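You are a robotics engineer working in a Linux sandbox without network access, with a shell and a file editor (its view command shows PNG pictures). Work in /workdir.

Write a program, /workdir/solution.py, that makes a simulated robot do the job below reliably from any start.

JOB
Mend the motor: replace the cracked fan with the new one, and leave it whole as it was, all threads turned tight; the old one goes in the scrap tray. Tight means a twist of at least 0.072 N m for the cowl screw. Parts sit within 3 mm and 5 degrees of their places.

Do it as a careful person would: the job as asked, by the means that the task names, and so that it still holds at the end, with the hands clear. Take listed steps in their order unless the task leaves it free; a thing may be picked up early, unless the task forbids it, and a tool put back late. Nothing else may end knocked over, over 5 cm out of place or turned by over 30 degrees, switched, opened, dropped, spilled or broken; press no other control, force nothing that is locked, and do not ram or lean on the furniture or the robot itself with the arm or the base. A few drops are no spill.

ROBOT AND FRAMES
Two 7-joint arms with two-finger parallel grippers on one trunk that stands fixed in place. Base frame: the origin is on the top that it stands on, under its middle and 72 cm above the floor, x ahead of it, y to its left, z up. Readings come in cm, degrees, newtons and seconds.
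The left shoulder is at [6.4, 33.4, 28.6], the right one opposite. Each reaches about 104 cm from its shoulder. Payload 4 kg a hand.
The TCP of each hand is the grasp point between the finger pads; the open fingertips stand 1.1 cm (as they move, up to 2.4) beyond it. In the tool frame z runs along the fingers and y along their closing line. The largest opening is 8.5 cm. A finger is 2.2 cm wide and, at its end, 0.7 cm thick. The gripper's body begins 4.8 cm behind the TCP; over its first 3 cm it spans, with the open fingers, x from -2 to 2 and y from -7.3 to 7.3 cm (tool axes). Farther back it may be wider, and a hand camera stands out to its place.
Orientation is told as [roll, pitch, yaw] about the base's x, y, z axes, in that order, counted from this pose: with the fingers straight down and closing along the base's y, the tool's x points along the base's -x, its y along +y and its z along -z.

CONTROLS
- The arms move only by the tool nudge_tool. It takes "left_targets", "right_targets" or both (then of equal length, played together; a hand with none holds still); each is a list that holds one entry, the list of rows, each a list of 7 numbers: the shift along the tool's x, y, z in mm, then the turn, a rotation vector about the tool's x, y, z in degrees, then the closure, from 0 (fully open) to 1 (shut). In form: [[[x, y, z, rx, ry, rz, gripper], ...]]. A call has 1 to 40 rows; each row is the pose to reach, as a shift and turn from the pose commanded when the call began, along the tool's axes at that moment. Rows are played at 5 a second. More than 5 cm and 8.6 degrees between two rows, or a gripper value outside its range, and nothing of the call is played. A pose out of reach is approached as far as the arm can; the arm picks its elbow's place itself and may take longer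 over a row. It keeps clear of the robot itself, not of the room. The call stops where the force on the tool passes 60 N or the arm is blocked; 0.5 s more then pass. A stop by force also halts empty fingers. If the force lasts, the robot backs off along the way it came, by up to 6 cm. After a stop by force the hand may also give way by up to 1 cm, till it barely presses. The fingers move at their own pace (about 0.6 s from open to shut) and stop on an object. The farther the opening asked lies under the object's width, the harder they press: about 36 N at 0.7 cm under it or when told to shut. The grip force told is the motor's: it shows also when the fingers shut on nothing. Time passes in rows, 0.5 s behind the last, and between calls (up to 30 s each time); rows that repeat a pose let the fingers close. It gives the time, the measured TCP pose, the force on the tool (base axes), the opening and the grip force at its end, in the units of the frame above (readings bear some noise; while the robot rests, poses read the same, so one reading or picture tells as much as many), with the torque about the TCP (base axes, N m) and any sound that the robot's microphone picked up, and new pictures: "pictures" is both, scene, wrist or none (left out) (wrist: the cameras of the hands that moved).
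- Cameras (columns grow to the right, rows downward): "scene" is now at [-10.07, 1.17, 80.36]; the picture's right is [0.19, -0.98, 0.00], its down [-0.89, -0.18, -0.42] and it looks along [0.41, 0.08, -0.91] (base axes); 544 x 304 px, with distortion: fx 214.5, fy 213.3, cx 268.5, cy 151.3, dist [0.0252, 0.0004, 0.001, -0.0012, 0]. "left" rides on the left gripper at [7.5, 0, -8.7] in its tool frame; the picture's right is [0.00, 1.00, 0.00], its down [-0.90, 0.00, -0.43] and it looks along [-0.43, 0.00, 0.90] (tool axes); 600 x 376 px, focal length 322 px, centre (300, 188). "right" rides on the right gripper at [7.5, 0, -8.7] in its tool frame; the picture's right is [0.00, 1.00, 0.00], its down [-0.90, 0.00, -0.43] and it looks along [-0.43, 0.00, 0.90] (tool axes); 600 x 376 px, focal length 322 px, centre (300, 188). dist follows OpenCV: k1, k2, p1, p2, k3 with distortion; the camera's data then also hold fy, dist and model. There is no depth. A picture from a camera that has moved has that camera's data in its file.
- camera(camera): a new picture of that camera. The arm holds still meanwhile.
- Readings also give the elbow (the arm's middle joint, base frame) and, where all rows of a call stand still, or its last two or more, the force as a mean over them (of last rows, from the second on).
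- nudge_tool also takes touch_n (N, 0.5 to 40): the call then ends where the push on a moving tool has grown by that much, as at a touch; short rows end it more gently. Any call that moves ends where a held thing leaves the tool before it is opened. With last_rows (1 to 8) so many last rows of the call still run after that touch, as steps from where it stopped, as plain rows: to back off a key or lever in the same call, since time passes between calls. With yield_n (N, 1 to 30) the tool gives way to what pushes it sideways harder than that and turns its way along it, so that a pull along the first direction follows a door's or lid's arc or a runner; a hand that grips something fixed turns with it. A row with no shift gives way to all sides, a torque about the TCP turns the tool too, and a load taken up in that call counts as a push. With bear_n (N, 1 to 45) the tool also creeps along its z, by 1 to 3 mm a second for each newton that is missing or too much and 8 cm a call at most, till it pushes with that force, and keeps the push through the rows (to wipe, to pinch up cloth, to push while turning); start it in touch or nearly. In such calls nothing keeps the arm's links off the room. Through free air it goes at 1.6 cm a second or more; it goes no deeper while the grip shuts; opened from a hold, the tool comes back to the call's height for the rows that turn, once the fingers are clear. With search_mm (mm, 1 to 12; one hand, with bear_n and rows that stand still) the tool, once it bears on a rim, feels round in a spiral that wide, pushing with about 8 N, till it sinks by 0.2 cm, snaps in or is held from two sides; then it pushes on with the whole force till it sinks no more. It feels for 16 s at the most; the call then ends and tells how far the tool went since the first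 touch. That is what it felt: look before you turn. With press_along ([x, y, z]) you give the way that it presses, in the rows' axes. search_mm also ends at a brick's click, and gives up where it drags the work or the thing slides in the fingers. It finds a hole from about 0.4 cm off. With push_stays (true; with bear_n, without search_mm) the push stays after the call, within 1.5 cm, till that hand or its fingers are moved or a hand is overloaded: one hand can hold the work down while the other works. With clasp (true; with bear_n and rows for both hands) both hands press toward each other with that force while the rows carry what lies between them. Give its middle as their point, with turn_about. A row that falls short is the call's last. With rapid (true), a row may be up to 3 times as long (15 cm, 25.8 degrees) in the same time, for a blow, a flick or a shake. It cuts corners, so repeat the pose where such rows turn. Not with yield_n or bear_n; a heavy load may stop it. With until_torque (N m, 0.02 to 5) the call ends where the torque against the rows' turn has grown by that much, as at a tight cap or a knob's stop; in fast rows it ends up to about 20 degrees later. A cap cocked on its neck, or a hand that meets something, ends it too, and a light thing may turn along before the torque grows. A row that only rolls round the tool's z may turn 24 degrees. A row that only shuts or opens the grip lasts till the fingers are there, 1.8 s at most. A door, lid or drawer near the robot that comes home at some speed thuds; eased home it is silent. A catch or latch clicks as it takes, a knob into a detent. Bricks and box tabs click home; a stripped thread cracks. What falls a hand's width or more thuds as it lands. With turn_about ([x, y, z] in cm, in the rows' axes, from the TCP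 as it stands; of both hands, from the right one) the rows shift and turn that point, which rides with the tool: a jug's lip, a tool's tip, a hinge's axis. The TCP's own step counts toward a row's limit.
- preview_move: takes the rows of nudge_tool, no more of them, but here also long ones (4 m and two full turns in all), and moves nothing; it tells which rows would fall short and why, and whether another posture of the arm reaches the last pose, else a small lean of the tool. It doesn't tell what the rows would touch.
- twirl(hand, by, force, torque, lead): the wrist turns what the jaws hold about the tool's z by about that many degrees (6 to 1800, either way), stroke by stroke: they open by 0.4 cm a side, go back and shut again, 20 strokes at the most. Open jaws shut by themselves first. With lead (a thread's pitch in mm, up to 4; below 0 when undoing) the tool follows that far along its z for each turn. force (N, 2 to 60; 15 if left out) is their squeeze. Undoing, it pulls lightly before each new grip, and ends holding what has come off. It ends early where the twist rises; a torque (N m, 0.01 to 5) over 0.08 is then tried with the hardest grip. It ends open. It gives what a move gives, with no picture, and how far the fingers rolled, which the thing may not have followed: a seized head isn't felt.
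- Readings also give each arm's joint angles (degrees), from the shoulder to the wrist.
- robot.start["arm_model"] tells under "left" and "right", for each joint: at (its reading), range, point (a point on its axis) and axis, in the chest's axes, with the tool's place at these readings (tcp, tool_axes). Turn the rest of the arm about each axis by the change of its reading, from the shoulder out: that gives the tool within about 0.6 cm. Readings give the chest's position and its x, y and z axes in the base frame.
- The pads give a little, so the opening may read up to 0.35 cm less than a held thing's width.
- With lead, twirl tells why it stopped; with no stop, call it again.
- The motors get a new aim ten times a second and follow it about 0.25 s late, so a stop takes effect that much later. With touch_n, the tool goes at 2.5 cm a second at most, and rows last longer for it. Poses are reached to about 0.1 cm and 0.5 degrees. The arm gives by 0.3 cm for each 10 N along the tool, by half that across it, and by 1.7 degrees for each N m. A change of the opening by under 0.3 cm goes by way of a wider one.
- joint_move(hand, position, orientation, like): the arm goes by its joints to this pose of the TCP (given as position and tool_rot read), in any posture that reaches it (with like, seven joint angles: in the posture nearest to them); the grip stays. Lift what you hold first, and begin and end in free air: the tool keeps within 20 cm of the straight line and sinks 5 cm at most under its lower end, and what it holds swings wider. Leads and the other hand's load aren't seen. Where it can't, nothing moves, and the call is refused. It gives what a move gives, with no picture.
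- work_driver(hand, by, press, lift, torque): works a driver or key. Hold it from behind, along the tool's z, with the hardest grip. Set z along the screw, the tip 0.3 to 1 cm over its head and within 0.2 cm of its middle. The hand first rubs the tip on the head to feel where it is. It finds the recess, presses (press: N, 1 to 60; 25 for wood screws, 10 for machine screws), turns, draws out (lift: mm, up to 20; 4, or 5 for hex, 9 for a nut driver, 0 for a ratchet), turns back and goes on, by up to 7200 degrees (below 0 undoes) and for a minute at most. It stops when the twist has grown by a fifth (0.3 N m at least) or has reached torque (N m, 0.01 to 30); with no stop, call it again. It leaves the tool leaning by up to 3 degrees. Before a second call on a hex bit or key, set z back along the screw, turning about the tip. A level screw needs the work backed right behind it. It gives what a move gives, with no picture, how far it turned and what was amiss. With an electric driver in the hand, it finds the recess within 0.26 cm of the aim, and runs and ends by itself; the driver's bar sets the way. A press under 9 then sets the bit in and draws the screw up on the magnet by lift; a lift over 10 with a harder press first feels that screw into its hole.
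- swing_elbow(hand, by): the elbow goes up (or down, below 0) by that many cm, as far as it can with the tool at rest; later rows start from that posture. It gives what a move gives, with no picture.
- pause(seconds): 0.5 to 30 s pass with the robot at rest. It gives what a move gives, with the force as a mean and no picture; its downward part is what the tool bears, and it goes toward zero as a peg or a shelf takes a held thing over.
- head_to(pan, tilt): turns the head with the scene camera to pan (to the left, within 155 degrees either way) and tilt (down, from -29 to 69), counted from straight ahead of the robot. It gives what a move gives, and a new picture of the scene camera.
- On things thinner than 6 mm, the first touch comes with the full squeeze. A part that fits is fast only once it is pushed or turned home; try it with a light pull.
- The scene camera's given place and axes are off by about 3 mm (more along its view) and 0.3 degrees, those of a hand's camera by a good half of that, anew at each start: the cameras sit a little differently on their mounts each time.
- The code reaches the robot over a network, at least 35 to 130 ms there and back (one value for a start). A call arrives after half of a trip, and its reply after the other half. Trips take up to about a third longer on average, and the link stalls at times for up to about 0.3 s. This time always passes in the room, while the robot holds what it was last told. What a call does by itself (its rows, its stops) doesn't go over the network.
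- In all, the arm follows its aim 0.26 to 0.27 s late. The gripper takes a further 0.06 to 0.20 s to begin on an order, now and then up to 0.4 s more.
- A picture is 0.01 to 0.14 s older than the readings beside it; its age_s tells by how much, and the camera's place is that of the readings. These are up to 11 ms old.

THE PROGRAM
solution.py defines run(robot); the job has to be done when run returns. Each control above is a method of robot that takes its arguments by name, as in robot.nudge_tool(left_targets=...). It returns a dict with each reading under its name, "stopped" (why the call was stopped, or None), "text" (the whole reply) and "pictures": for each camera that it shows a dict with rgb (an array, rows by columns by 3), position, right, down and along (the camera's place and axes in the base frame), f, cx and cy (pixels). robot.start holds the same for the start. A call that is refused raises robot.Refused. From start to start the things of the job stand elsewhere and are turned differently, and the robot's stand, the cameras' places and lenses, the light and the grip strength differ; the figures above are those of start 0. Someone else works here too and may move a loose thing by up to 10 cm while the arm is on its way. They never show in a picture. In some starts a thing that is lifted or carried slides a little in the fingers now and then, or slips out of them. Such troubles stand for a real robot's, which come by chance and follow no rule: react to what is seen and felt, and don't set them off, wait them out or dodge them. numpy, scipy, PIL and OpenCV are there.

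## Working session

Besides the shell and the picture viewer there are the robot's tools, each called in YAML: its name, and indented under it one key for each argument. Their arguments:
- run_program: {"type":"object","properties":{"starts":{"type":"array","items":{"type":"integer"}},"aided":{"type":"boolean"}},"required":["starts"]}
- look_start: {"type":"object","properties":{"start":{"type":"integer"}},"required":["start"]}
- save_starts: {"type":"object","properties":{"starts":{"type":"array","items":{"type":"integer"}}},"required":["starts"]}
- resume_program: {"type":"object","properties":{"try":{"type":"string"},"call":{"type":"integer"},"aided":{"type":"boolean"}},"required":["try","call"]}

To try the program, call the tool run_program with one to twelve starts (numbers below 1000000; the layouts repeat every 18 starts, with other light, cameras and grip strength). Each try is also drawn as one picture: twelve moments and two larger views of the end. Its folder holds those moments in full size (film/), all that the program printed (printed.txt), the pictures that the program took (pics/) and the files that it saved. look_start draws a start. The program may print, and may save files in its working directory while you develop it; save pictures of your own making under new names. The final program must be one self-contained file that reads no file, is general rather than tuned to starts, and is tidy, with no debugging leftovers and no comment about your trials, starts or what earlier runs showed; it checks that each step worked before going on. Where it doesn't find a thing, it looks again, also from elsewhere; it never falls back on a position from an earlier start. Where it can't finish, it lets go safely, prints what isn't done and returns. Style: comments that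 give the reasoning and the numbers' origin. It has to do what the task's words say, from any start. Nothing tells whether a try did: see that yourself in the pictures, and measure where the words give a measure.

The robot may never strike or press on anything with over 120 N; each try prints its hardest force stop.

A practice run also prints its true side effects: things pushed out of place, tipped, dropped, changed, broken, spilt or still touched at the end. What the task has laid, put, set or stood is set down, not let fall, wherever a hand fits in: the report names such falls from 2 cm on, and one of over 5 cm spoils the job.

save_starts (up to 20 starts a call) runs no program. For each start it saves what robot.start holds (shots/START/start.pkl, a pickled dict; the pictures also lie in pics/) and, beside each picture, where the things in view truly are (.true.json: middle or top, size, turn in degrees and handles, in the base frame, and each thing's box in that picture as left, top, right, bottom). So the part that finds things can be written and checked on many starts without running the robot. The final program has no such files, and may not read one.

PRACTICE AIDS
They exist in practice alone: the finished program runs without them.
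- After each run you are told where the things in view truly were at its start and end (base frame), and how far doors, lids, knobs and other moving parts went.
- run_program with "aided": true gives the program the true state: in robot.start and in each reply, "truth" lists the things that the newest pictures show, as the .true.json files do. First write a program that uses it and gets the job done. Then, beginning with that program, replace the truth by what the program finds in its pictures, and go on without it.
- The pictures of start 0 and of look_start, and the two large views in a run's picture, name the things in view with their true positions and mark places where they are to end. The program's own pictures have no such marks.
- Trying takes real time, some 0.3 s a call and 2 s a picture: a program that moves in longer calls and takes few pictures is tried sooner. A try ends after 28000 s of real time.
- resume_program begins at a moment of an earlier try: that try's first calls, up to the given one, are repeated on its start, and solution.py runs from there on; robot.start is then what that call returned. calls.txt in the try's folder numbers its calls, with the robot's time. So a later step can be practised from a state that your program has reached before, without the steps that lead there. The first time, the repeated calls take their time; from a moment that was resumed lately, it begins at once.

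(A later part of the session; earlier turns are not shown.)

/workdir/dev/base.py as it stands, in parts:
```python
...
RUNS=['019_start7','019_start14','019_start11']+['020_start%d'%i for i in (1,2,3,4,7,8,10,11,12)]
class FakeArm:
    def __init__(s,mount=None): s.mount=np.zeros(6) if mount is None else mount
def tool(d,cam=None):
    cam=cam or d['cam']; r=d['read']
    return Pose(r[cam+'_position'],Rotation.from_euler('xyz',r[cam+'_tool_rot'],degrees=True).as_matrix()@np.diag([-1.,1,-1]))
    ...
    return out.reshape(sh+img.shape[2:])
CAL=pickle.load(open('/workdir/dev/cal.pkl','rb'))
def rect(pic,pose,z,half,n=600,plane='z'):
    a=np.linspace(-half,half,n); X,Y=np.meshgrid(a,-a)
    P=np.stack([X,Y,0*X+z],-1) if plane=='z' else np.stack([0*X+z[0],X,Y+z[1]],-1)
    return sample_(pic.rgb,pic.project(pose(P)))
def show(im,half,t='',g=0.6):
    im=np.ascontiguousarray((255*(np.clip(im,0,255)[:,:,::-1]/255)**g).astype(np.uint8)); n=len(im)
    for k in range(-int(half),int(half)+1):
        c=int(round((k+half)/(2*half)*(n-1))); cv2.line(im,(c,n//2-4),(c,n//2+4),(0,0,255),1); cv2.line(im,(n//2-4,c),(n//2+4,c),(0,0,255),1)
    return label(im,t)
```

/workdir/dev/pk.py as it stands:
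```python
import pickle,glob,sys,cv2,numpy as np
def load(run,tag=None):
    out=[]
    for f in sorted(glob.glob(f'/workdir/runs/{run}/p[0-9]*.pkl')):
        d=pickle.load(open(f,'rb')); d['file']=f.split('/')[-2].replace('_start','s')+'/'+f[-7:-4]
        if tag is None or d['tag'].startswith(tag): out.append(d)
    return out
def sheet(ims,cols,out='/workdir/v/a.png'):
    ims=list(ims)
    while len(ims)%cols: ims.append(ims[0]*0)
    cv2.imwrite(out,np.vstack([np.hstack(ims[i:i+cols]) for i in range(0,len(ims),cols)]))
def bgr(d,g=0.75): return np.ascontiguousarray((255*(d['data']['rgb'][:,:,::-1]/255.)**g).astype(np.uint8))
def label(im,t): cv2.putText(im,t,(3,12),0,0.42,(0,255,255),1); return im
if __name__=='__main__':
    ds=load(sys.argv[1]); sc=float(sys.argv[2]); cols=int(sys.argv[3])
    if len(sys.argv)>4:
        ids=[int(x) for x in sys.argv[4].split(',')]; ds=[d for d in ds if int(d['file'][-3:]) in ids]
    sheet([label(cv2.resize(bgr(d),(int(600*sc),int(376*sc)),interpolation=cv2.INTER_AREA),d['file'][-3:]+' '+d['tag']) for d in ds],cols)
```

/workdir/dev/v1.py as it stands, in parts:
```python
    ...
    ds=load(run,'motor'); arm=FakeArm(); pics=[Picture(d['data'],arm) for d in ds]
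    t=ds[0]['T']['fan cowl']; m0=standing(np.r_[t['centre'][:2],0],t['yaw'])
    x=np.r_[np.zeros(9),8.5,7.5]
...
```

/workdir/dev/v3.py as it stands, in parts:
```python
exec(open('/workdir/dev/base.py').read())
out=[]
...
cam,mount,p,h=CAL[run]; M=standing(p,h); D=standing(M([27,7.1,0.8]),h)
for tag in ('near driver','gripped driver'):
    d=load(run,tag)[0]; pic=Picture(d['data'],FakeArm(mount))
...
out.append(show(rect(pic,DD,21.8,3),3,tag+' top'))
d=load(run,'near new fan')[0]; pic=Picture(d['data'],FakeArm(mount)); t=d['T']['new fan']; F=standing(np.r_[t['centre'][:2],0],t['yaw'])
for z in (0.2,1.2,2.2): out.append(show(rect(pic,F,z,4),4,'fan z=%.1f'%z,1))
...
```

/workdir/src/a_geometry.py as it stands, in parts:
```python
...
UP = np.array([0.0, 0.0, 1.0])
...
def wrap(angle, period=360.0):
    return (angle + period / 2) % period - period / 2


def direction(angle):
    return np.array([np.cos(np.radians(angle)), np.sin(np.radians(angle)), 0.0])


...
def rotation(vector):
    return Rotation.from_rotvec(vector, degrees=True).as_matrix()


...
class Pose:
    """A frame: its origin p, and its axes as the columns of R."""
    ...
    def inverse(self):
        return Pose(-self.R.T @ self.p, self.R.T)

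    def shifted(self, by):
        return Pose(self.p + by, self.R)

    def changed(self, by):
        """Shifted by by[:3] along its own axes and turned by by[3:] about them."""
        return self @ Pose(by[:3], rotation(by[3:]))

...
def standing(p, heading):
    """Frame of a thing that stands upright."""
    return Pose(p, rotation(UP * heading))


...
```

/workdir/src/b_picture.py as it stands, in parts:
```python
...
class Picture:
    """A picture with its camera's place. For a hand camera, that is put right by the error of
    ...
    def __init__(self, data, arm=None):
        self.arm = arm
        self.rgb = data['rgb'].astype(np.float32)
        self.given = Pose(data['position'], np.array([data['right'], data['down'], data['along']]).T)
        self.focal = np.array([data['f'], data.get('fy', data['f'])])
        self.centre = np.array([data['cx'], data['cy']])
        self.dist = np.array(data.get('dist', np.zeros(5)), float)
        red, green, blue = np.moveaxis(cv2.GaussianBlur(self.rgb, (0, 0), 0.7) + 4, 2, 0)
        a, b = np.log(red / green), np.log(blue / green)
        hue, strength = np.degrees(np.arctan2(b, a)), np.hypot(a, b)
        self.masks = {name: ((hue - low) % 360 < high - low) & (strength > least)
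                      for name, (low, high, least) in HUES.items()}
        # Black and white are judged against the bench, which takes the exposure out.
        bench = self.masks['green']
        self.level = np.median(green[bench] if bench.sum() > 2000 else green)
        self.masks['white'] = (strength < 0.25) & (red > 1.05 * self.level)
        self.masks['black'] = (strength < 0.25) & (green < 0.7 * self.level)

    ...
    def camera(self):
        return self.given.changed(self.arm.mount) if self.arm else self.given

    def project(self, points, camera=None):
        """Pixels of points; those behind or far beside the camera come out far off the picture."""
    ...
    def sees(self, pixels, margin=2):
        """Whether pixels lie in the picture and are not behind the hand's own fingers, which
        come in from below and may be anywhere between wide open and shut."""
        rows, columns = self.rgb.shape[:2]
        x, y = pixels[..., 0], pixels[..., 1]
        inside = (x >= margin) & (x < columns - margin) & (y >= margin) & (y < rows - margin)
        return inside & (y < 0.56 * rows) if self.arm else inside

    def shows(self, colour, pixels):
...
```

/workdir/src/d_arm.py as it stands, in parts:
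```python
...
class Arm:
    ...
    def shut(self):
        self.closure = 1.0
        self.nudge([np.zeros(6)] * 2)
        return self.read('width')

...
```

View /workdir/v/a.png

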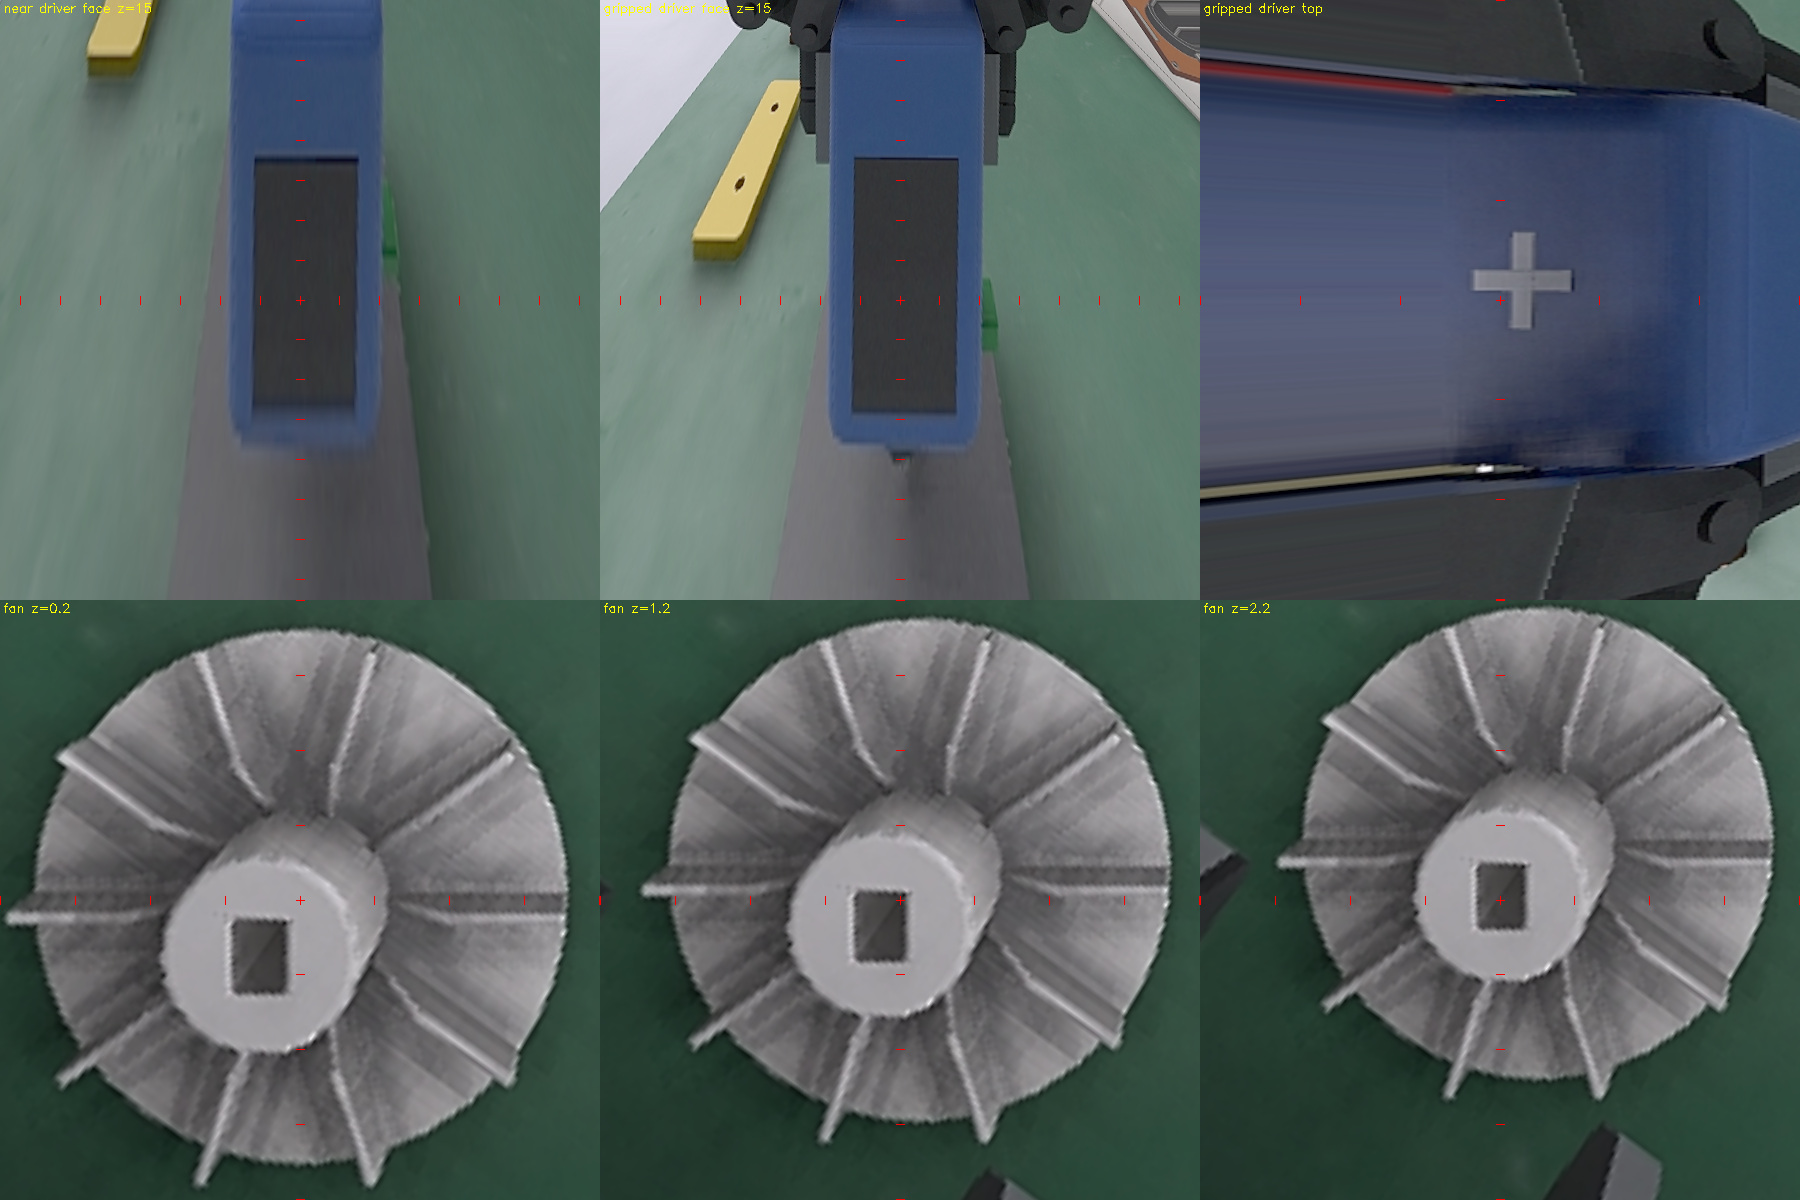

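```bash
cd /workdir && python3 - <<'E'
s=open('src/b_picture.py').read()
s=s.replace("""        self.rgb = data['rgb'].astype(np.float32)
""","""        self.rgb = cv2.GaussianBlur(data['rgb'].astype(np.float32), (0, 0), 0.6)
""")
s=s.replace("""np.moveaxis(cv2.GaussianBlur(self.rgb, (0, 0), 0.7) + 4, 2, 0)""","""np.moveaxis(self.rgb + 4, 2, 0)""")
s=s.replace("""        self.arm = arm
""","""        self.arm = arm
        # The fingertips are about 13 cm from the lens, so each cm of opening frees 12 px a side.
        self.gap = 12.0 * arm.read('width') if arm else np.inf
""")
s=s.replace("""        \"\"\"Whether pixels lie in the picture and are not behind the hand's own fingers, which
        come in from below and may be anywhere between wide open and shut.\"\"\"""","""        \"\"\"Whether pixels lie in the picture and are not behind the hand's own fingers, which
        fill its lower part except for the gap between them.\"\"\"""")
s=s.replace("""        return inside & (y < 0.56 * rows) if self.arm else inside
""","""        return inside & ((y < 0.56 * rows) | (np.abs(x - self.centre[0]) < self.gap))

    def colours(self, pixels):
        \"\"\"Colours between the pixels' centres, as shares of the bench's brightness.\"\"\"
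        grid = pixels.reshape(-1, pixels.shape[-2], 2).astype(np.float32)
        found = cv2.remap(self.rgb, grid, None, cv2.INTER_LINEAR, borderMode=cv2.BORDER_REPLICATE)
        return found.reshape(pixels.shape[:-1] + (3,)) / self.level
""")
open('src/b_picture.py','w').write(s)
s=open('dev/base.py').read()
s=s.replace("""    def __init__(s,mount=None): s.mount=np.zeros(6) if mount is None else mount
""","""    def __init__(s,mount=None,width=8.5): s.mount=np.zeros(6) if mount is None else mount; s.width=width
    def read(s,k): return s.width
def pic_of(d,mount=None): return Picture(d['data'],FakeArm(mount,d['read'][d['cam']+'_width']) if d['cam']!='scene' else None)
""")
open('dev/base.py','w').write(s)
E
cat > src/c_vision.py <<'E'


# ------------------------------------------------------------------------------ fitting shapes

def stroke(start, end, count):
    """Points on a straight line, short of its ends, and the way along it."""
    start, end = np.array(start, float), np.array(end, float)
    shares = (np.arange(count)[:, None] + 1) / (count + 1)
    return start + shares * (end - start), np.tile((end - start) / np.linalg.norm(end - start), (count, 1))


def join(lines):
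    return tuple(map(np.concatenate, zip(*lines)))


def ring(radius, z, count):
    angles = (np.arange(count) + 0.5) * 360 / count
    return (np.array([radius * direction(a) + z * UP for a in angles]),
            np.array([direction(a + 90) for a in angles]))


def spokes(inner, outer, z, number, count):
    return join(stroke(inner * direction(a) + z * UP, outer * direction(a) + z * UP, count)
                for a in np.arange(number) * 360 / number)


def oblong(x, y, z, count):
    corners = np.array([[x, -y, z], [x, y, z], [-x, y, z], [-x, -y, z]])
    return join(stroke(corners[i - 1], corners[i], count) for i in range(4))


def edge(line, colour, frame=Pose()):
    """The border of a face that lies to the left of the line and has more of that colour than
    what lies beyond. The face looks along the z axis of frame."""
    points, along = line
    count = len(points)
    return (frame(points), along @ frame.R.T, np.tile(frame.R[:, 2], (count, 1)),
            np.tile(np.array(colour, float), (count, 1)), np.zeros(count))


def bar(line, width, colour=(0, 0, 0)):
    """A thin bar. Without a colour, it only has to differ alike from both its sides."""
    return edge(line, colour)[:4] + (np.full(len(line[0]), width),)


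class Shape:
    """The edges and bars that a thing shows, as points in its own frame."""

    CLEAR = 0.12    # contrast that counts as seen: several times the grain of the worst camera

    def __init__(self, *marks):
        self.points, self.along, self.facing, self.colour, self.width = join(marks)

    def drawn(self, picture, pose):
        """Where the marks would be: pixels, the way across them, how far to both sides their
        contrast is taken, and whether they face the camera."""
        points = pose(self.points)
        pixels = picture.project(points)
        along = picture.project(pose(self.points + 0.02 * self.along)) - pixels
        along /= np.linalg.norm(along, axis=1, keepdims=True) + 1e-9
        rays = picture.camera.p - points
        distance = np.linalg.norm(rays, axis=1)
        facing = np.sum(rays * (self.facing @ pose.R.T), 1) > 0.08 * distance
        sides = 1.0 + 0.5 * self.width * picture.focal[0] / distance
        return pixels, along[:, ::-1] * [1, -1], sides, facing

    def contrast(self, picture, pixels, across, sides):
        middle = picture.colours(pixels)
        left, right = (picture.colours(pixels + way * across * sides[:, None]) for way in (1, -1))
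        ridge = np.sqrt(np.maximum(np.sum((middle - left) * (middle - right), -1), 0))
        ridge *= np.sum((2 * middle - left - right) * self.colour, -1) >= 0
        return np.where(self.width > 0, ridge, np.sum((left - right) * self.colour, -1))

    def slide(self, picture, poses, reach):
        """Slides the drawing of each pose over the picture, by up to reach pixels. Returns the
        pose that fits best, moved across the line of sight to where it did."""
        steps = np.arange(-reach, reach + 0.1)
        shifts = np.stack(np.meshgrid(steps, steps), -1).reshape(-1, 1, 2)
        best = (-np.inf,)
        for pose in poses:
            pixels, across, sides, facing = self.drawn(picture, pose)
            scores = np.tanh(self.contrast(picture, pixels + shifts, across, sides) / (2 * self.CLEAR))
            scores = np.maximum(scores, 0) @ (facing & picture.sees(pixels))
            if scores.max() > best[0]:
                best = (scores.max(), pose, shifts[scores.argmax(), 0])
        return best[1:]

    def match(self, picture, pose, reach):
        """Looks across each mark for its place, to a fraction of a pixel. Returns these places,
        the way across, and which marks were found."""
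        pixels, across, sides, facing = self.drawn(picture, pose)
        offsets = np.arange(-reach, reach + 0.1, 0.25)[:, None]
        contrast = self.contrast(picture, pixels + offsets[..., None] * across, across, sides)
        peak = (contrast * (1 - 0.5 * (offsets / reach) ** 2)).argmax(0)
        height = contrast[peak, np.arange(len(peak))]
        weights = np.maximum(contrast - 0.7 * height, 0) * (np.abs(offsets - offsets[peak, 0]) < 1.3)
        places = pixels + across * (np.sum(weights * offsets, 0) / (weights.sum(0) + 1e-9))[:, None]
        shown = facing & picture.sees(pixels, 4)
        found = shown & (height > self.CLEAR) & (height >= np.maximum(contrast[0], contrast[-1]) * 1.05)
        return places, across, found, shown
E
cat > dev/v4.py <<'E'
exec(open('/workdir/dev/base.py').read())
# bundle: free shape parameters shared over runs
def motor_shape(q):
    return Shape(edge(oblong(q[0],q[1],q[2],24),(1,0,0)),
       *[bar(ring(r,q[3],36),0.2,(0,0,1)) for r in q[4:7]], bar(spokes(2.2,4.2,q[3],6,6),0.2,(0,0,1)),
       edge(ring(q[7],q[8],40),(0,-1,0)))
q=np.array([8.5,7.5,0.8,15.6,2.05,2.85,3.65,4.5,15.6])
data=[]
for run in RUNS:
    cam,mount,p,h=CAL[run]; ds=load(run,'motor'); t=ds[0]['T']['fan cowl']
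    data.append(dict(run=run,cam=cam,pics=[pic_of(d) for d in ds],m0=standing(np.r_[t['centre'][:2],0],t['yaw']),x=np.r_[mount,0,0,0]))
    data[-1]['x'][6:8]=data[-1]['m0'].inverse()(p)[:2]; data[-1]['x'][8]=wrap(h-t['yaw'])
def app(D,x): 
    m=D['m0'].changed(np.r_[x[6:8],0,0,0,x[8]]); return [p.given@p.given.changed(x[:6]).inverse()@m for p in D['pics']]
for it,reach in enumerate((3,2,2,2)):
    S=motor_shape(q)
    for D in data: D['M']=[S.match(p,a,reach) for p,a in zip(D['pics'],app(D,D['x']))]
    def rr(D,x,S): return np.concatenate([((p.project(a(S.points[f]))-pl[f])*n[f]).sum(1) for p,a,(pl,n,f,_) in zip(D['pics'],app(D,x),D['M'])])
    def res(z):
        S=motor_shape(z[:len(q)]); X=z[len(q):].reshape(-1,9)
        return np.concatenate([np.r_[rr(D,x,S),x[:6]/0.17*0.5] for D,x in zip(data,X)])
    s=least_squares(res,np.r_[q,np.concatenate([D['x'] for D in data])],loss='cauchy',f_scale=0.4,max_nfev=8)
    q=s.x[:len(q)]
    for D,x in zip(data,s.x[len(q):].reshape(-1,9)): D['x']=x
    print(q)
for D in data:
    x=D['x']; r=rr(D,x,motor_shape(q)); print(D['run'],x[:6],x[6:],'mad %.2f n %d'%(np.median(abs(r)),len(r)))
    m=D['m0'].changed(np.r_[x[6:8],0,0,0,x[8]]); CAL[D['run']]=(D['cam'],x[:6].copy(),m.p,m.heading)
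pickle.dump(CAL,open('/workdir/dev/cal.pkl','wb'))
E
time python3 dev/v4.py
```

```text
[ 8.474  7.474  1.217 15.807  2.065  2.859  3.65   4.567 15.607]
[ 8.474  7.474  1.226 15.809  2.066  2.859  3.65   4.572 15.615]
[ 8.474  7.475  1.224 15.808  2.066  2.859  3.651  4.572 15.614]
[ 8.474  7.475  1.226 15.808  2.066  2.859  3.651  4.572 15.615]
019_start7 [ 0.159 -0.081 -0.188  0.02   0.073 -0.165] [0.    0.047 0.079] mad 0.19 n 1313
019_start14 [-0.089  0.001 -0.232 -0.148  0.019  0.012] [ 0.003 -0.149  0.072] mad 0.21 n 1212
019_start11 [ 0.177 -0.046  0.031 -0.063  0.023  0.354] [ 0.006  0.039 -0.219] mad 0.17 n 1292
020_start1 [ 1.084  0.124 -0.001 -0.083 -2.746  6.344] [-0.047 -0.095 -6.701] mad 0.20 n 1290
020_start2 [ 0.11  -0.073 -0.051  0.011  0.115 -0.022] [-0.01  -0.018  0.059] mad 0.18 n 1249
020_start3 [ 0.001  0.036 -0.016  0.056  0.032  0.022] [-0.009 -0.032  0.262] mad 0.18 n 1370
020_start4 [ 0.074  0.03   0.051 -0.208  0.015 -0.048] [-0.028  0.023 -0.007] mad 0.18 n 1236
020_start7 [ 0.18  -0.095 -0.17   0.011 -0.015 -0.059] [ 0.008  0.053 -0.032] mad 0.17 n 1312
020_start8 [-0.107  0.049 -0.098 -0.053  0.026  0.034] [ 0.042 -0.044 -0.137] mad 0.18 n 1374
020_start10 [ 0.113  0.166 -0.04   0.007  0.088 -0.057] [-0.124  0.048 -0.   ] mad 0.20 n 1357
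020_start11 [ 0.079 -0.03   0.02  -0.034  0.246  0.008] [0.01  0.043 0.177] mad 0.17 n 1302
020_start12 [ 0.021  0.112 -0.125  0.009  0.109 -0.041] [-0.004  0.007 -0.02 ] mad 0.18 n 1268
real	1m19.467s
user	1m25.221s
sys	0m0.888s
```

```bash
cd /workdir && cat > dev/bundle.py <<'E'
exec(open('/workdir/dev/base.py').read())
from scipy.sparse import lil_matrix
def bundle(make,q,qs,data,reaches=(4,3,2,2),verbose=True):
    """data: dicts with poses(x)->list, pics, x, spread"""
    q=np.array(q,float); q0=q.copy(); nq=len(q)
    for reach in reaches:
        S=make(q)
        for D in data: D['M']=[S.match(p,a,reach) for p,a in zip(D['pics'],D['poses'](D['x']))]
        def rr(D,x,S): return np.concatenate([((p.project(a(S.points[f]))-pl[f])*n[f]).sum(1) for p,a,(pl,n,f,_) in zip(D['pics'],D['poses'](x),D['M'])])
        for it in range(4):
            S=make(q); Sd=[make(q+1e-4*e) for e in np.eye(nq)]
            N=nq+sum(len(D['x']) for D in data); H=np.zeros((N,N)); g=np.zeros(N); o=nq
            H[:nq,:nq]+=np.diag(1/np.array(qs)**2); g[:nq]+=(q-q0)/np.array(qs)**2
            for D in data:
                x=D['x']; k=len(x); r=rr(D,x,S)
                J=np.array([(rr(D,x,s)-r)/1e-4 for s in Sd]+[(rr(D,x+1e-4*e,S)-r)/1e-4 for e in np.eye(k)]).T
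                w=1/(1+(r/0.4)**2)/0.7**2; idx=np.r_[np.arange(nq),o+np.arange(k)]
                H[np.ix_(idx,idx)]+=J.T@(J*w[:,None]); g[idx]+=J.T@(w*r)
                H[o:o+k,o:o+k]+=np.diag(1/D['spread']**2); g[o:o+k]+=x/D['spread']**2; o+=k; D['r']=r
            d=-np.linalg.solve(H,g); q=q+d[:nq]; o=nq
            for D in data: k=len(D['x']); D['x']=D['x']+d[o:o+k]; o+=k
        if verbose: print(q)
    return q
E
cat > dev/v4.py <<'E'
exec(open('/workdir/dev/bundle.py').read())
def motor_shape(q):
    return Shape(edge(oblong(q[0],q[1],q[2],24),(1,0,0)),
       *[bar(ring(r,q[3],36),0.2,(0,0,1)) for r in q[4:7]], bar(spokes(2.2,4.2,q[3],6,6),0.2,(0,0,1)))
data=[]
for run in RUNS:
    ds=load(run,'motor'); t=ds[0]['T']['fan cowl']; pics=[pic_of(d) for d in ds]; m0=standing(np.r_[t['centre'][:2],0],t['yaw'])
    def poses(x,pics=pics,m0=m0):
        m=m0.changed(np.r_[x[6:8],0,0,0,x[8]]); return [p.given@p.given.changed(x[:6]).inverse()@m for p in pics]
    data.append(dict(run=run,cam=ds[0]['cam'],pics=pics,m0=m0,poses=poses,x=np.zeros(9),spread=np.r_[[0.17]*6,1,1,3]))
q=bundle(motor_shape,[8.5,7.5,1.2,15.8,2.05,2.85,3.65],[.1,.1,.001,.001,.1,.1,.1],data)
for D in data:
    x=D['x']; r=D['r']; print(D['run'],x[:6],x[6:],'mad %.2f n %d'%(np.median(abs(r)),len(r)))
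    m=D['m0'].changed(np.r_[x[6:8],0,0,0,x[8]]); CAL[D['run']]=(D['cam'],x[:6].copy(),m.p,m.heading)
print(np.mean([D['x'] for D in data],0))
pickle.dump(CAL,open('/workdir/dev/cal.pkl','wb'))
E
time python3 dev/v4.py
cat > dev/v5.py <<'E'
exec(open('/workdir/dev/bundle.py').read())
def driver_shape(q):
    face=lambda h:standing((0,0,0),h)@Pose((q[0],0,(q[2]+q[3])/2),rotation([0,90,0]))
    return Shape(*[edge(oblong((q[3]-q[2])/2,q[1],0,14),(0,0,-1),face(h)) for h in (0,180)],
       edge(join([stroke([q[4],-q[5],q[6]],[q[4],q[5],q[6]],2)][:0]+[ (np.array(P)@rotation(UP*a).T,np.array(T)@rotation(UP*a).T) for a in (0,90,180,270) for P,T in (stroke([q[5],-q[5],q[6]],[q[4],-q[5],q[6]],3),stroke([q[4],-q[5],q[6]],[q[4],q[5],q[6]],1),stroke([q[4],q[5],q[6]],[q[5],q[5],q[6]],3))]),(1,0,0)))
data=[]
for run in RUNS:
    cam,mount,p,h=CAL[run]; M=standing(p,h); D0=standing(M([27,7.1,0.8]),h)
    ds=[load(run,t)[0] for t in ('find driver','near driver')]; pics=[pic_of(d,mount) for d in ds]
    piv=D0.shifted(UP*18.6)
    def poses(x,piv=piv): return [piv.changed(x)@Pose((0,0,-18.6))]*2
    data.append(dict(run=run,pics=pics,poses=poses,x=np.zeros(6),spread=np.array([.5,.5,.02,1,1,3])))
q=bundle(driver_shape,[2.1,1.3,12.2,18.55,0.5,0.11,21.8],[.3,.2,.5,.5,.1,.05,.1],data,(5,4,3,2,2))
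for D in data: print(D['run'],D['x'],'mad %.2f n %d'%(np.median(abs(D['r'])),len(D['r'])))
print(np.mean([D['x'] for D in data],0))
E
python3 dev/v5.py
```

```text
[ 8.474  7.473  1.2   15.8    2.061  2.858  3.649]
[ 8.476  7.476  1.2   15.8    2.065  2.858  3.649]
[ 8.475  7.476  1.2   15.8    2.065  2.857  3.648]
[ 8.475  7.476  1.2   15.8    2.065  2.857  3.648]
019_start7 [ 0.171 -0.081 -0.172  0.032  0.025 -0.048] [ 0.001  0.048 -0.045] mad 0.19 n 1121
019_start14 [-0.089  0.008 -0.187 -0.114  0.017  0.018] [ 0.001 -0.15   0.062] mad 0.19 n 1038
019_start11 [ 0.132 -0.039  0.063 -0.034  0.159  0.085] [0.003 0.04  0.078] mad 0.17 n 1119
020_start1 [ 0.174  0.072 -0.005 -0.044  0.251  0.161] [-0.04  -0.101  0.152] mad 0.19 n 1112
020_start2 [ 0.105 -0.068 -0.022  0.035  0.111  0.011] [-0.013 -0.018  0.03 ] mad 0.17 n 1059
020_start3 [-0.002  0.037 -0.019  0.061  0.035  0.021] [-0.011 -0.033  0.268] mad 0.18 n 1190
020_start4 [ 0.071  0.038  0.088 -0.177  0.012 -0.021] [-0.031  0.024 -0.036] mad 0.17 n 1049
020_start7 [ 0.18  -0.097 -0.163  0.017 -0.018 -0.049] [ 0.007  0.053 -0.042] mad 0.17 n 1123
020_start8 [-0.108  0.052 -0.107 -0.051  0.025  0.033] [ 0.039 -0.047 -0.134] mad 0.17 n 1183
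020_start10 [ 0.11   0.175 -0.039  0.02   0.077 -0.014] [-0.129  0.047 -0.04 ] mad 0.19 n 1178
020_start11 [ 0.089 -0.023  0.052 -0.008  0.211  0.083] [0.008 0.043 0.094] mad 0.16 n 1124
020_start12 [ 0.023  0.119 -0.096  0.034  0.091  0.008] [-0.007  0.007 -0.074] mad 0.17 n 1085
[ 0.071  0.016 -0.051 -0.019  0.083  0.024 -0.014 -0.007  0.026]
[ 2.118  1.288 12.505 18.934  0.508  0.12  21.912]
[ 2.117  1.288 12.518 18.938  0.508  0.12  21.913]
[ 2.117  1.288 12.519 18.938  0.508  0.12  21.913]
[ 2.116  1.288 12.519 18.936  0.508  0.12  21.913]
[ 2.116  1.288 12.519 18.936  0.508  0.12  21.913]
019_start7 [ 0.005  0.029  0.011 -0.304  0.087  0.155] mad 0.11 n 166
019_start14 [-0.007  0.052  0.002 -0.395  0.166  0.073] mad 0.11 n 112
019_start11 [ 0.037  0.006 -0.002 -0.232  0.214  0.004] mad 0.09 n 112
020_start1 [ 0.045 -0.041 -0.004 -0.421  0.098  0.002] mad 0.09 n 112
020_start2 [ 0.051  0.032 -0.004 -0.412  0.295  0.057] mad 0.08 n 168
020_start3 [ 0.015 -0.09   0.007 -0.34   0.038 -0.094] mad 0.10 n 112
020_start4 [-0.009  0.044  0.    -0.318  0.172  0.202] mad 0.14 n 112
020_start7 [ 0.008  0.019  0.007 -0.356  0.244  0.336] mad 0.15 n 165
020_start8 [-0.015  0.147 -0.007 -0.389  0.113 -0.147] mad 0.13 n 168
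020_start10 [ 0.058  0.039 -0.002 -0.34   0.016 -0.206] mad 0.12 n 112
020_start11 [ 0.003 -0.02  -0.003 -0.32   0.229  0.045] mad 0.06 n 112
020_start12 [ 0.001  0.073  0.001 -0.356  0.295  0.103] mad 0.10 n 112
[ 0.016  0.024  0.    -0.349  0.164  0.044]
real	0m11.376s
user	0m10.974s
sys	0m0.575s
```

```bash
cd /workdir && cat > dev/v6.py <<'E'
exec(open('/workdir/dev/v5.py').read().split("data=[]")[0])
data=[]
for run in RUNS:
    cam,mount,p,h=CAL[run]; M=standing(p,h); D0=standing(M([27,7.1,0.8]),h)
    ds=[load(run,t)[0] for t in ('find driver','near driver')]; pics=[pic_of(d,mount) for d in ds]
    piv=D0.shifted(UP*18.6)
    def poses(x,piv=piv): return [piv.changed(x)@Pose((0,0,-18.6))]*2
    data.append(dict(run=run,tag='stand',pics=pics,poses=poses,x=np.zeros(6),spread=np.array([.5,.5,.02,1,1,3]),M=M,Mo=M))
    for d in load(run):
        if d['tag'] in ('gripped driver','held driver','tip in','seated driver') and d['cam']==cam:
            T=tool(d); g=Pose(*d['grip'])
            def poses(x,T=T,g=g): return [T.changed(x)@g]
            data.append(dict(run=run,tag=d['tag'],file=d['file'],pics=[pic_of(d,mount)],poses=poses,x=np.zeros(6),spread=np.array([.3,.3,.3,1,2,1]),Mo=M,T=T))
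q0=[2.116,1.288,12.519,18.936,0.508,0.12,21.913]
for D in data:
    if D['tag']!='stand':
        S=driver_shape(q0); pose,sh=S.slide(D['pics'][0],D['poses'](D['x']),8); D['x'][1]=sh[0]/322*9; 
q=bundle(driver_shape,q0,[.3,.2,.5,.5,.1,.05,.3],data,(10,7,5,3,2,2))
for D in data:
    P=D['poses'](D['x'])[0]
    if D['run'] in ('020_start3','020_start8') or D['tag'] in ('tip in',): print(D.get('file',D['run']),'%-14s'%D['tag'],D['x'].round(2),'tip',D['Mo'].inverse()(P.p).round(2),'mad %.2f n %d'%(np.median(abs(D['r'])),len(D['r'])))
E
python3 dev/v6.py
```

```text
[ 2.126  1.291 12.484 18.936  0.499  0.112 21.905]
[ 2.125  1.29  12.484 18.934  0.5    0.112 21.904]
[ 2.125  1.29  12.483 18.934  0.499  0.112 21.904]
[ 2.124  1.29  12.482 18.933  0.499  0.112 21.904]
[ 2.124  1.29  12.482 18.933  0.499  0.112 21.904]
[ 2.124  1.29  12.483 18.933  0.499  0.112 21.904]
019s7/015 tip in         [ 0.01  0.   -0.01 -0.13 -0.07 -0.05] tip [ 5.78  0.01 13.56] mad 0.05 n 84
019s7/017 tip in         [ 0.06 -0.02  0.01 -0.08 -0.12  0.08] tip [-5.77 -0.02 13.64] mad 0.04 n 84
019s14/015 tip in         [-0.05 -0.04  0.15 -0.46 -0.37 -0.21] tip [ 5.88 -0.01 13.46] mad 0.08 n 84
019s14/017 tip in         [-0.05 -0.04  0.14 -0.35 -0.44 -0.13] tip [-5.66  0.07 13.48] mad 0.07 n 84
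019s11/015 tip in         [ 0.03 -0.01  0.09 -0.09 -0.24 -0.27] tip [ 5.83 -0.03 13.53] mad 0.06 n 84
019s11/017 tip in         [-0.01 -0.02  0.11 -0.09 -0.18 -0.2 ] tip [-5.75 -0.05 13.5 ] mad 0.05 n 84
020s1/015 tip in         [ 0.02 -0.03  0.03 -0.34 -0.31 -0.32] tip [ 5.89 -0.03 13.55] mad 0.06 n 84
020s1/017 tip in         [ 0.02 -0.02  0.05 -0.28 -0.4  -0.14] tip [-5.7   0.02 13.55] mad 0.05 n 84
020s2/015 tip in         [ 0.05 -0.05  0.07 -0.36  0.09  0.17] tip [ 5.79  0.03 13.59] mad 0.06 n 81
020s2/017 tip in         [ 0.04 -0.03  0.06 -0.31  0.07  0.21] tip [-5.79 -0.01 13.53] mad 0.05 n 81
020_start3 stand          [ 0.01 -0.09  0.01 -0.33  0.12 -0.09] tip [26.97  6.9   0.81] mad 0.09 n 112
020s3/012 gripped driver [ 0.04  0.04 -0.02 -0.3  -0.17 -0.21] tip [27.03  6.87  0.82] mad 0.08 n 81
020s3/013 held driver    [ 0.04  0.02 -0.   -0.32 -0.04  0.01] tip [26.99  6.92 10.82] mad 0.08 n 83
020s3/014 held driver    [-0.    0.07 -0.01 -0.37  0.03  0.15] tip [ 5.95  0.33 16.87] mad 0.08 n 83
020s3/015 tip in         [-0.02  0.11  0.01 -0.21  0.05  0.21] tip [ 5.88 -0.   13.56] mad 0.09 n 83
020s3/016 held driver    [-0.    0.07  0.03 -0.11  0.04  0.25] tip [-5.77  0.23 16.71] mad 0.09 n 83
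020s3/017 tip in         [ 0.    0.04  0.01 -0.14  0.09  0.17] tip [-5.79  0.04 13.64] mad 0.09 n 83
020s3/018 held driver    [0.02 0.06 0.01 0.   0.08 0.12] tip [27.1   6.96  7.89] mad 0.09 n 83
020s3/019 seated driver  [ 0.03  0.04  0.01 -0.03  0.07  0.12] tip [27.11  7.03  6.21] mad 0.09 n 83
020s3/048 gripped driver [-0.37  0.03  0.12 -0.15  0.26 -0.27] tip [26.8   6.84  0.68] mad 0.06 n 48
020s3/049 held driver    [-0.39  0.01  0.11 -0.19  0.3  -0.23] tip [26.81  6.96 10.55] mad 0.06 n 48
020s3/051 held driver    [-0.52  0.05 -0.02 -0.13  1.25 -0.19] tip [-10.87   0.01   1.71] mad 0.04 n 69
020s4/015 tip in         [-0.05  0.04  0.11 -0.18 -0.07  0.02] tip [ 5.91 -0.01 13.48] mad 0.08 n 84
020s4/017 tip in         [-0.07  0.01  0.1   0.02  0.12  0.03] tip [-5.73 -0.03 13.52] mad 0.07 n 84
020s7/015 tip in         [ 0.05  0.07  0.03  0.11 -0.22 -0.06] tip [ 5.81  0.   13.56] mad 0.07 n 83
020s7/017 tip in         [ 0.08  0.04  0.07  0.09 -0.36  0.02] tip [-5.78 -0.   13.55] mad 0.08 n 83
020_start8 stand          [-0.02  0.15 -0.01 -0.41  0.19 -0.17] tip [26.92  7.12  0.79] mad 0.13 n 168
020s8/012 gripped driver [ 0.09 -0.06 -0.02 -0.56 -0.25  0.19] tip [26.95  7.08  0.82] mad 0.12 n 84
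020s8/013 held driver    [ 0.06 -0.05  0.01 -0.29 -0.3   0.3 ] tip [26.94  7.31 10.87] mad 0.11 n 84
020s8/014 held driver    [ 0.03 -0.09  0.06 -0.26 -0.2   0.32] tip [ 5.65  0.12 16.58] mad 0.10 n 84
020s8/015 tip in         [ 0.03 -0.07  0.05 -0.29 -0.23  0.22] tip [ 5.81  0.03 13.56] mad 0.12 n 84
020s8/016 held driver    [ 0.05 -0.05  0.05 -0.27 -0.25  0.22] tip [-6.05  0.11 16.75] mad 0.12 n 84
020s8/017 tip in         [ 0.04 -0.07  0.07 -0.31 -0.18  0.3 ] tip [-5.8   0.01 13.55] mad 0.11 n 84
020s8/018 held driver    [ 0.04 -0.08  0.03 -0.24 -0.29  0.23] tip [26.97  7.23  8.04] mad 0.12 n 84
020s8/019 seated driver  [ 0.04 -0.08  0.04 -0.31 -0.34  0.28] tip [26.89  7.16  0.81] mad 0.12 n 84
020s8/048 gripped driver [ 0.4  -0.02 -0.02 -0.33 -1.43  0.17] tip [26.88  7.12  0.82] mad 0.12 n 84
020s8/049 held driver    [ 0.41 -0.02 -0.01 -0.33 -1.4   0.2 ] tip [26.98  7.14 10.89] mad 0.13 n 84
020s8/051 held driver    [ 0.37 -0.04  0.04 -0.39 -1.23  0.18] tip [-11.1    0.17   1.8 ] mad 0.13 n 84
020s8/052 held driver    [ 0.35 -0.01  0.05 -0.32 -1.32  0.18] tip [ 5.79 -0.22 17.24] mad 0.13 n 84
020s8/053 held driver    [ 0.35 -0.05  0.04 -0.44 -1.26 -0.08] tip [-5.89  0.01 17.21] mad 0.10 n 84
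020s8/055 held driver    [ 0.32 -0.04  0.04 -0.21 -1.47 -0.08] tip [10.76  0.24  1.84] mad 0.11 n 84
020s8/056 held driver    [ 0.38 -0.03  0.02 -0.29 -1.51 -0.05] tip [26.93  7.3   7.98] mad 0.11 n 84
020s8/057 seated driver  [ 0.38 -0.01  0.02 -0.38 -1.55  0.28] tip [26.86  7.1   0.82] mad 0.13 n 84
020s10/015 tip in         [ 0.06 -0.04  0.    0.15  0.04  0.24] tip [ 5.89 -0.04 13.56] mad 0.05 n 84
020s10/017 tip in         [ 0.07 -0.05  0.03  0.17  0.07  0.25] tip [-5.74 -0.01 13.55] mad 0.05 n 84
020s11/015 tip in         [-0.02 -0.    0.09 -0.   -0.35 -0.1 ] tip [ 5.86 -0.06 13.52] mad 0.07 n 84
020s11/017 tip in         [-0.05 -0.03  0.08  0.1  -0.26  0.01] tip [-5.77 -0.06 13.53] mad 0.05 n 84
020s12/015 tip in         [-0.03 -0.04  0.09 -0.39 -0.09  0.16] tip [ 5.87 -0.02 13.52] mad 0.07 n 84
020s12/017 tip in         [-0.02 -0.04  0.09 -0.39 -0.1   0.12] tip [-5.75 -0.04 13.53] mad 0.06 n 84
```

```bash
cd /workdir && cat > dev/v7.py <<'E'
exec(open('/workdir/dev/base.py').read())
out=[]
for z in (6.0,7.0,8.0):
  for run,n in (('020_start1',13),('020_start1',14),('020_start1',21),('020_start3',13),('020_start3',19),('020_start8',18)):
    cam,mount,p,h=CAL[run]; M=standing(p,h); D=standing(M([27,7.1,0]),h)
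    d=load(run)[n-1]; out.append(show(rect(pic_of(d,mount),D,z,4,300),4,d['file']+' z=%.1f'%z,0.5))
sheet(out,6)
E
python3 dev/v7.py; grep -h -E "^(seat|bear) driver" runs/019*/printed.txt runs/020*/printed.txt | paste - - | cut -c1-100
```

```text
seat driver [ 0.07 -0.    0.05]	bear driver [ 0.09 -0.02  0.05]
seat driver [-0.04  0.07  0.06]	bear driver [-0.08  0.06  0.07]
seat driver [-0.01 -0.04  0.03]	bear driver [-0.02 -0.04  0.02]
seat driver [-0.02 -0.03  0.01]	bear driver [-0.01 -0.03  0.01]
seat driver [-0.05 -0.03  0.04]	bear driver [-0.03 -0.01  0.04]
seat driver [ 0.01 -0.05  5.39]	bear driver [ 0.01 -0.04  5.39]
seat driver [-0.13  0.01  0.01]	bear driver [-0.11  0.03  0.01]
seat driver [0.03 0.07 0.05]	bear driver [0.01 0.07 0.05]
seat driver [-0.01 -0.    0.01]	bear driver [-0.02 -0.07  0.02]
seat driver [-0.05 -0.06  0.05]	bear driver [-0.05 -0.07  0.05]
seat driver [ 0.09  0.   -0.01]	bear driver [ 0.04 -0.03 -0.02]
seat driver [ 0.04 -0.02  5.44]	bear driver [ 0.07 -0.01  5.44]
seat driver [ 0.04 -0.05  5.42]	bear driver [ 0.04 -0.05  5.42]
seat driver [0.08 0.03 0.06]	bear driver [0.08 0.06 0.06]
seat driver [-0.    0.07  5.37]	bear driver [0.03 0.08 5.19]
seat driver [ 0.05 -0.02  0.05]	bear driver [ 0.03 -0.01  0.05]
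seat driver [0.03 0.02 0.03]	bear driver [0.03 0.02 0.03]
```

View /workdir/v/a.png

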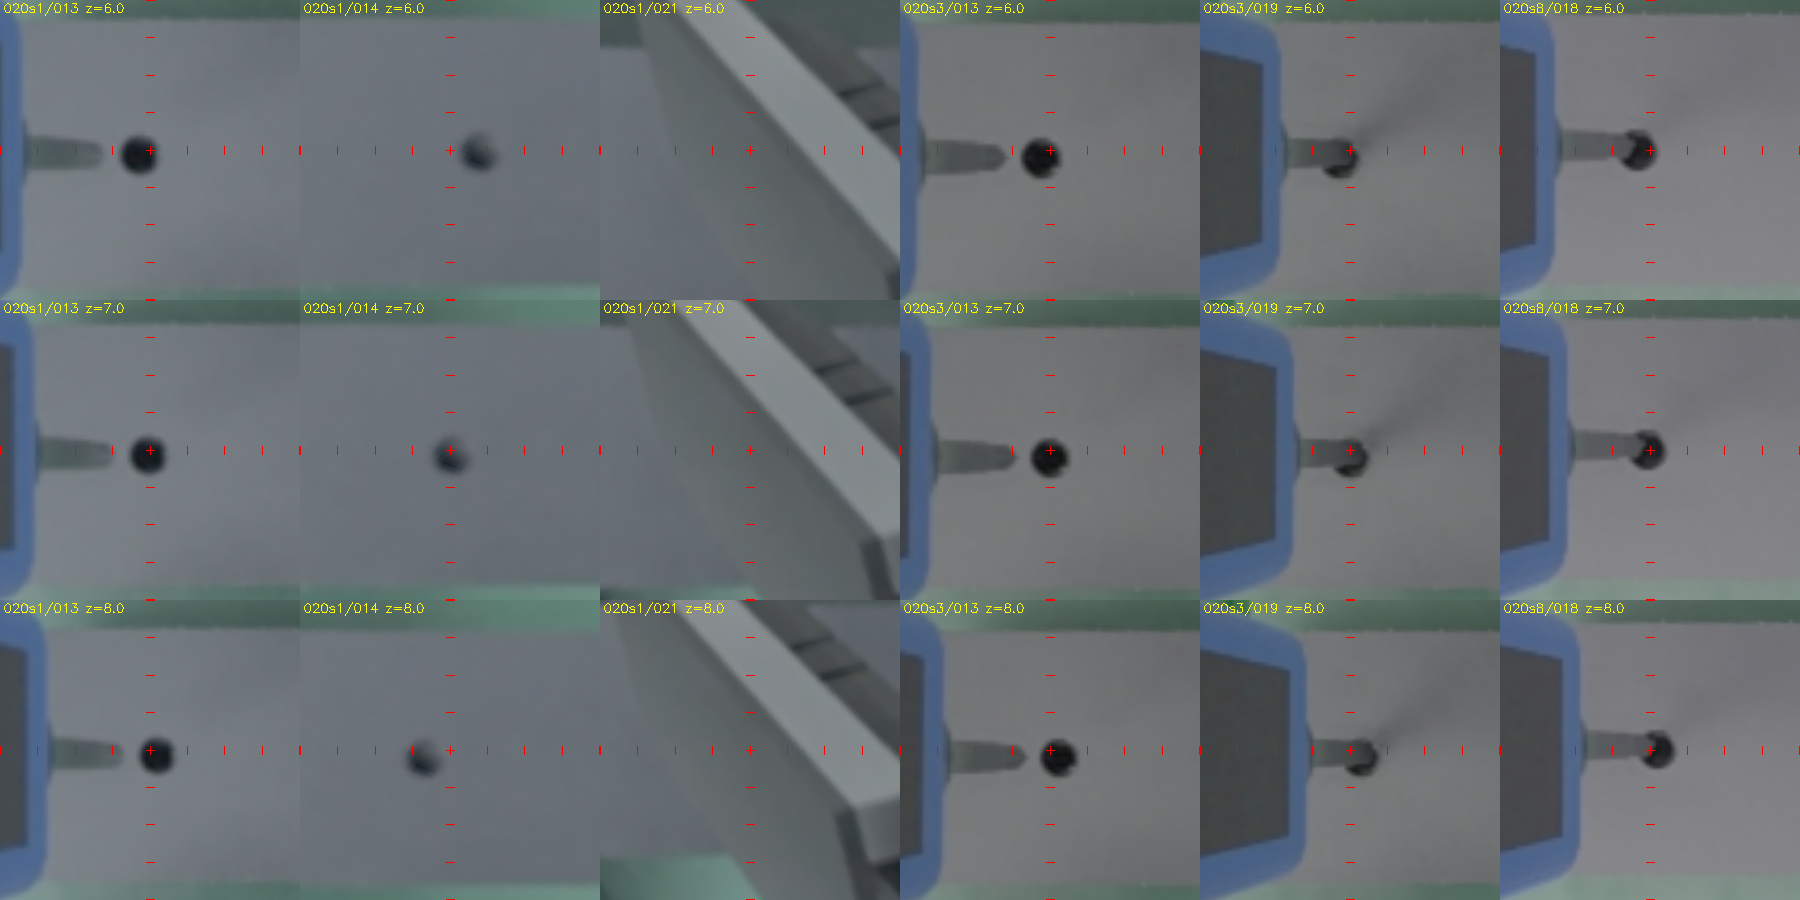

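```bash
cd /workdir && cat > dev/v8.py <<'E'
exec(open('/workdir/dev/bundle.py').read())
def fan_shape(q):
    return Shape(edge(ring(q[0],q[1],50),(1,0,0)), edge(ring(q[2],2.2,16),(.33,.33,.33)), edge(oblong(q[3],q[4],2.2,4),(-.33,-.33,-.33)),
                 bar(spokes(2.1,3.5,q[5],10,4),0.12,(1,1,1)))
data=[]
for run in RUNS:
    cam,mount,p,h=CAL[run]
    ds=[d for t in ('find new fan','near new fan') for d in load(run,t)[:1] if d['cam']==cam]
    if not ds: continue
    pics=[pic_of(d,mount) for d in ds]; t=ds[0]['T']['new fan']; F=standing(np.r_[t['centre'][:2],0],t['yaw'])
    def poses(x,F=F): return [F.changed(x)]*2
    data.append(dict(run=run,pics=pics,poses=poses,x=np.zeros(6),spread=np.array([.5,.5,.001,.01,.01,3])))
q=bundle(fan_shape,[3.55,0.2,1.15,.33,.45,1.7],[.3,.3,.2,.1,.1,.5],data,(5,4,3,2,2))
for D in data: print(D['run'],D['x'],'mad %.2f n %d'%(np.median(abs(D['r'])),len(D['r'])))
def cowl_shape(q):
    return Shape(*[bar(ring(r,3.4,36),0.2) for r in (2.065,2.857,3.648)], bar(spokes(2.2,4.2,3.4,6,6),0.2), bar(ring(q[0],q[1],40),0.25),
       *[edge(join([stroke([4.9,-q[2],q[4]],[q[3],-q[2],q[4]],4),stroke([q[3],-q[2],q[4]],[q[3],q[2],q[4]],4),stroke([q[3],q[2],q[4]],[4.9,q[2],q[4]],4)]),(0,-1,0),standing((0,0,0),a)) for a in (0,180)])
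data=[]
for run in RUNS:
    cam,mount,p,h=CAL[run]
    ds=[d for d in load(run,'find cowl')[:1]+load(run,'near cowl')[1:2] if d['cam']==cam]
    if not ds: continue
    pics=[pic_of(d,mount) for d in ds]; t=ds[0]['T']['fan cowl']; F=standing(np.r_[t['centre'][:2],0],t['yaw'])
    def poses(x,F=F): return [F.changed(x)]*2
    data.append(dict(run=run,pics=pics,poses=poses,x=np.zeros(6),spread=np.array([.5,.5,.3,1,1,3]),t=t))
q=bundle(cowl_shape,[4.45,3.4,1.0,6.7,0.3],[.3,.3,.2,.2,.3],data,(4,3,3,2,2))
for D in data: print(D['run'],D['x'],'mad %.2f n %d'%(np.median(abs(D['r'])),len(D['r'])),D['t']['foot_top_z'],D['t']['tilt'])
E
python3 dev/v8.py
```

```text
[3.603 0.232 1.182 0.323 0.434 1.024]
[3.604 0.229 1.182 0.322 0.433 1.012]
[3.604 0.229 1.182 0.322 0.433 1.012]
[3.604 0.23  1.182 0.322 0.433 1.012]
[3.604 0.23  1.182 0.322 0.433 1.012]
019_start14 [-0.025  0.133  0.    -0.    -0.     0.436] mad 0.17 n 233
020_start1 [ 0.11   0.085  0.    -0.     0.     0.542] mad 0.18 n 235
020_start2 [ 0.033  0.014 -0.    -0.    -0.     0.139] mad 0.27 n 235
020_start3 [ 0.005 -0.004  0.    -0.    -0.    -0.216] mad 0.17 n 236
020_start7 [ 0.019  0.023 -0.     0.    -0.     0.041] mad 0.15 n 236
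020_start8 [-0.036 -0.028  0.     0.     0.    -0.125] mad 0.26 n 238
020_start11 [ 0.01  -0.049 -0.     0.    -0.     0.276] mad 0.18 n 233
020_start12 [ 0.089 -0.06   0.     0.     0.    -0.326] mad 0.24 n 236
[4.365 3.463 0.955 6.765 0.211]
[4.351 3.406 0.955 6.771 0.211]
[4.348 3.332 0.956 6.766 0.228]
[4.347 3.308 0.959 6.764 0.239]
[4.347 3.303 0.959 6.763 0.239]
019_start14 [-0.06  -0.061 -0.079 -0.321  0.118  0.413] mad 0.18 n 255 [0.0, 4.6] 0
020_start1 [-0.092 -0.073 -0.054 -0.377  0.016  0.183] mad 0.21 n 307 [0.0, 4.6] 0
020_start2 [-0.016  0.088 -0.042  1.247 -0.555 -0.511] mad 0.33 n 240 [0.0, 4.6] 0
020_start3 [ 0.075 -0.041 -0.04  -0.695 -0.15   0.763] mad 0.19 n 296 [0.0, 4.6] 0
020_start7 [ 0.038  0.035 -0.028  0.249 -0.139 -0.182] mad 0.15 n 300 [0.0, 4.6] 0
020_start8 [ 0.035  0.016 -0.006  1.546 -0.445 -0.408] mad 0.32 n 308 [0.0, 4.6] 0
020_start11 [ 0.005  0.095 -0.034  0.564  0.089  0.555] mad 0.21 n 302 [0.0, 4.6] 0
020_start12 [ 0.013  0.084 -0.086  0.972 -0.023 -0.138] mad 0.22 n 268 [0.0, 4.6] 0
```

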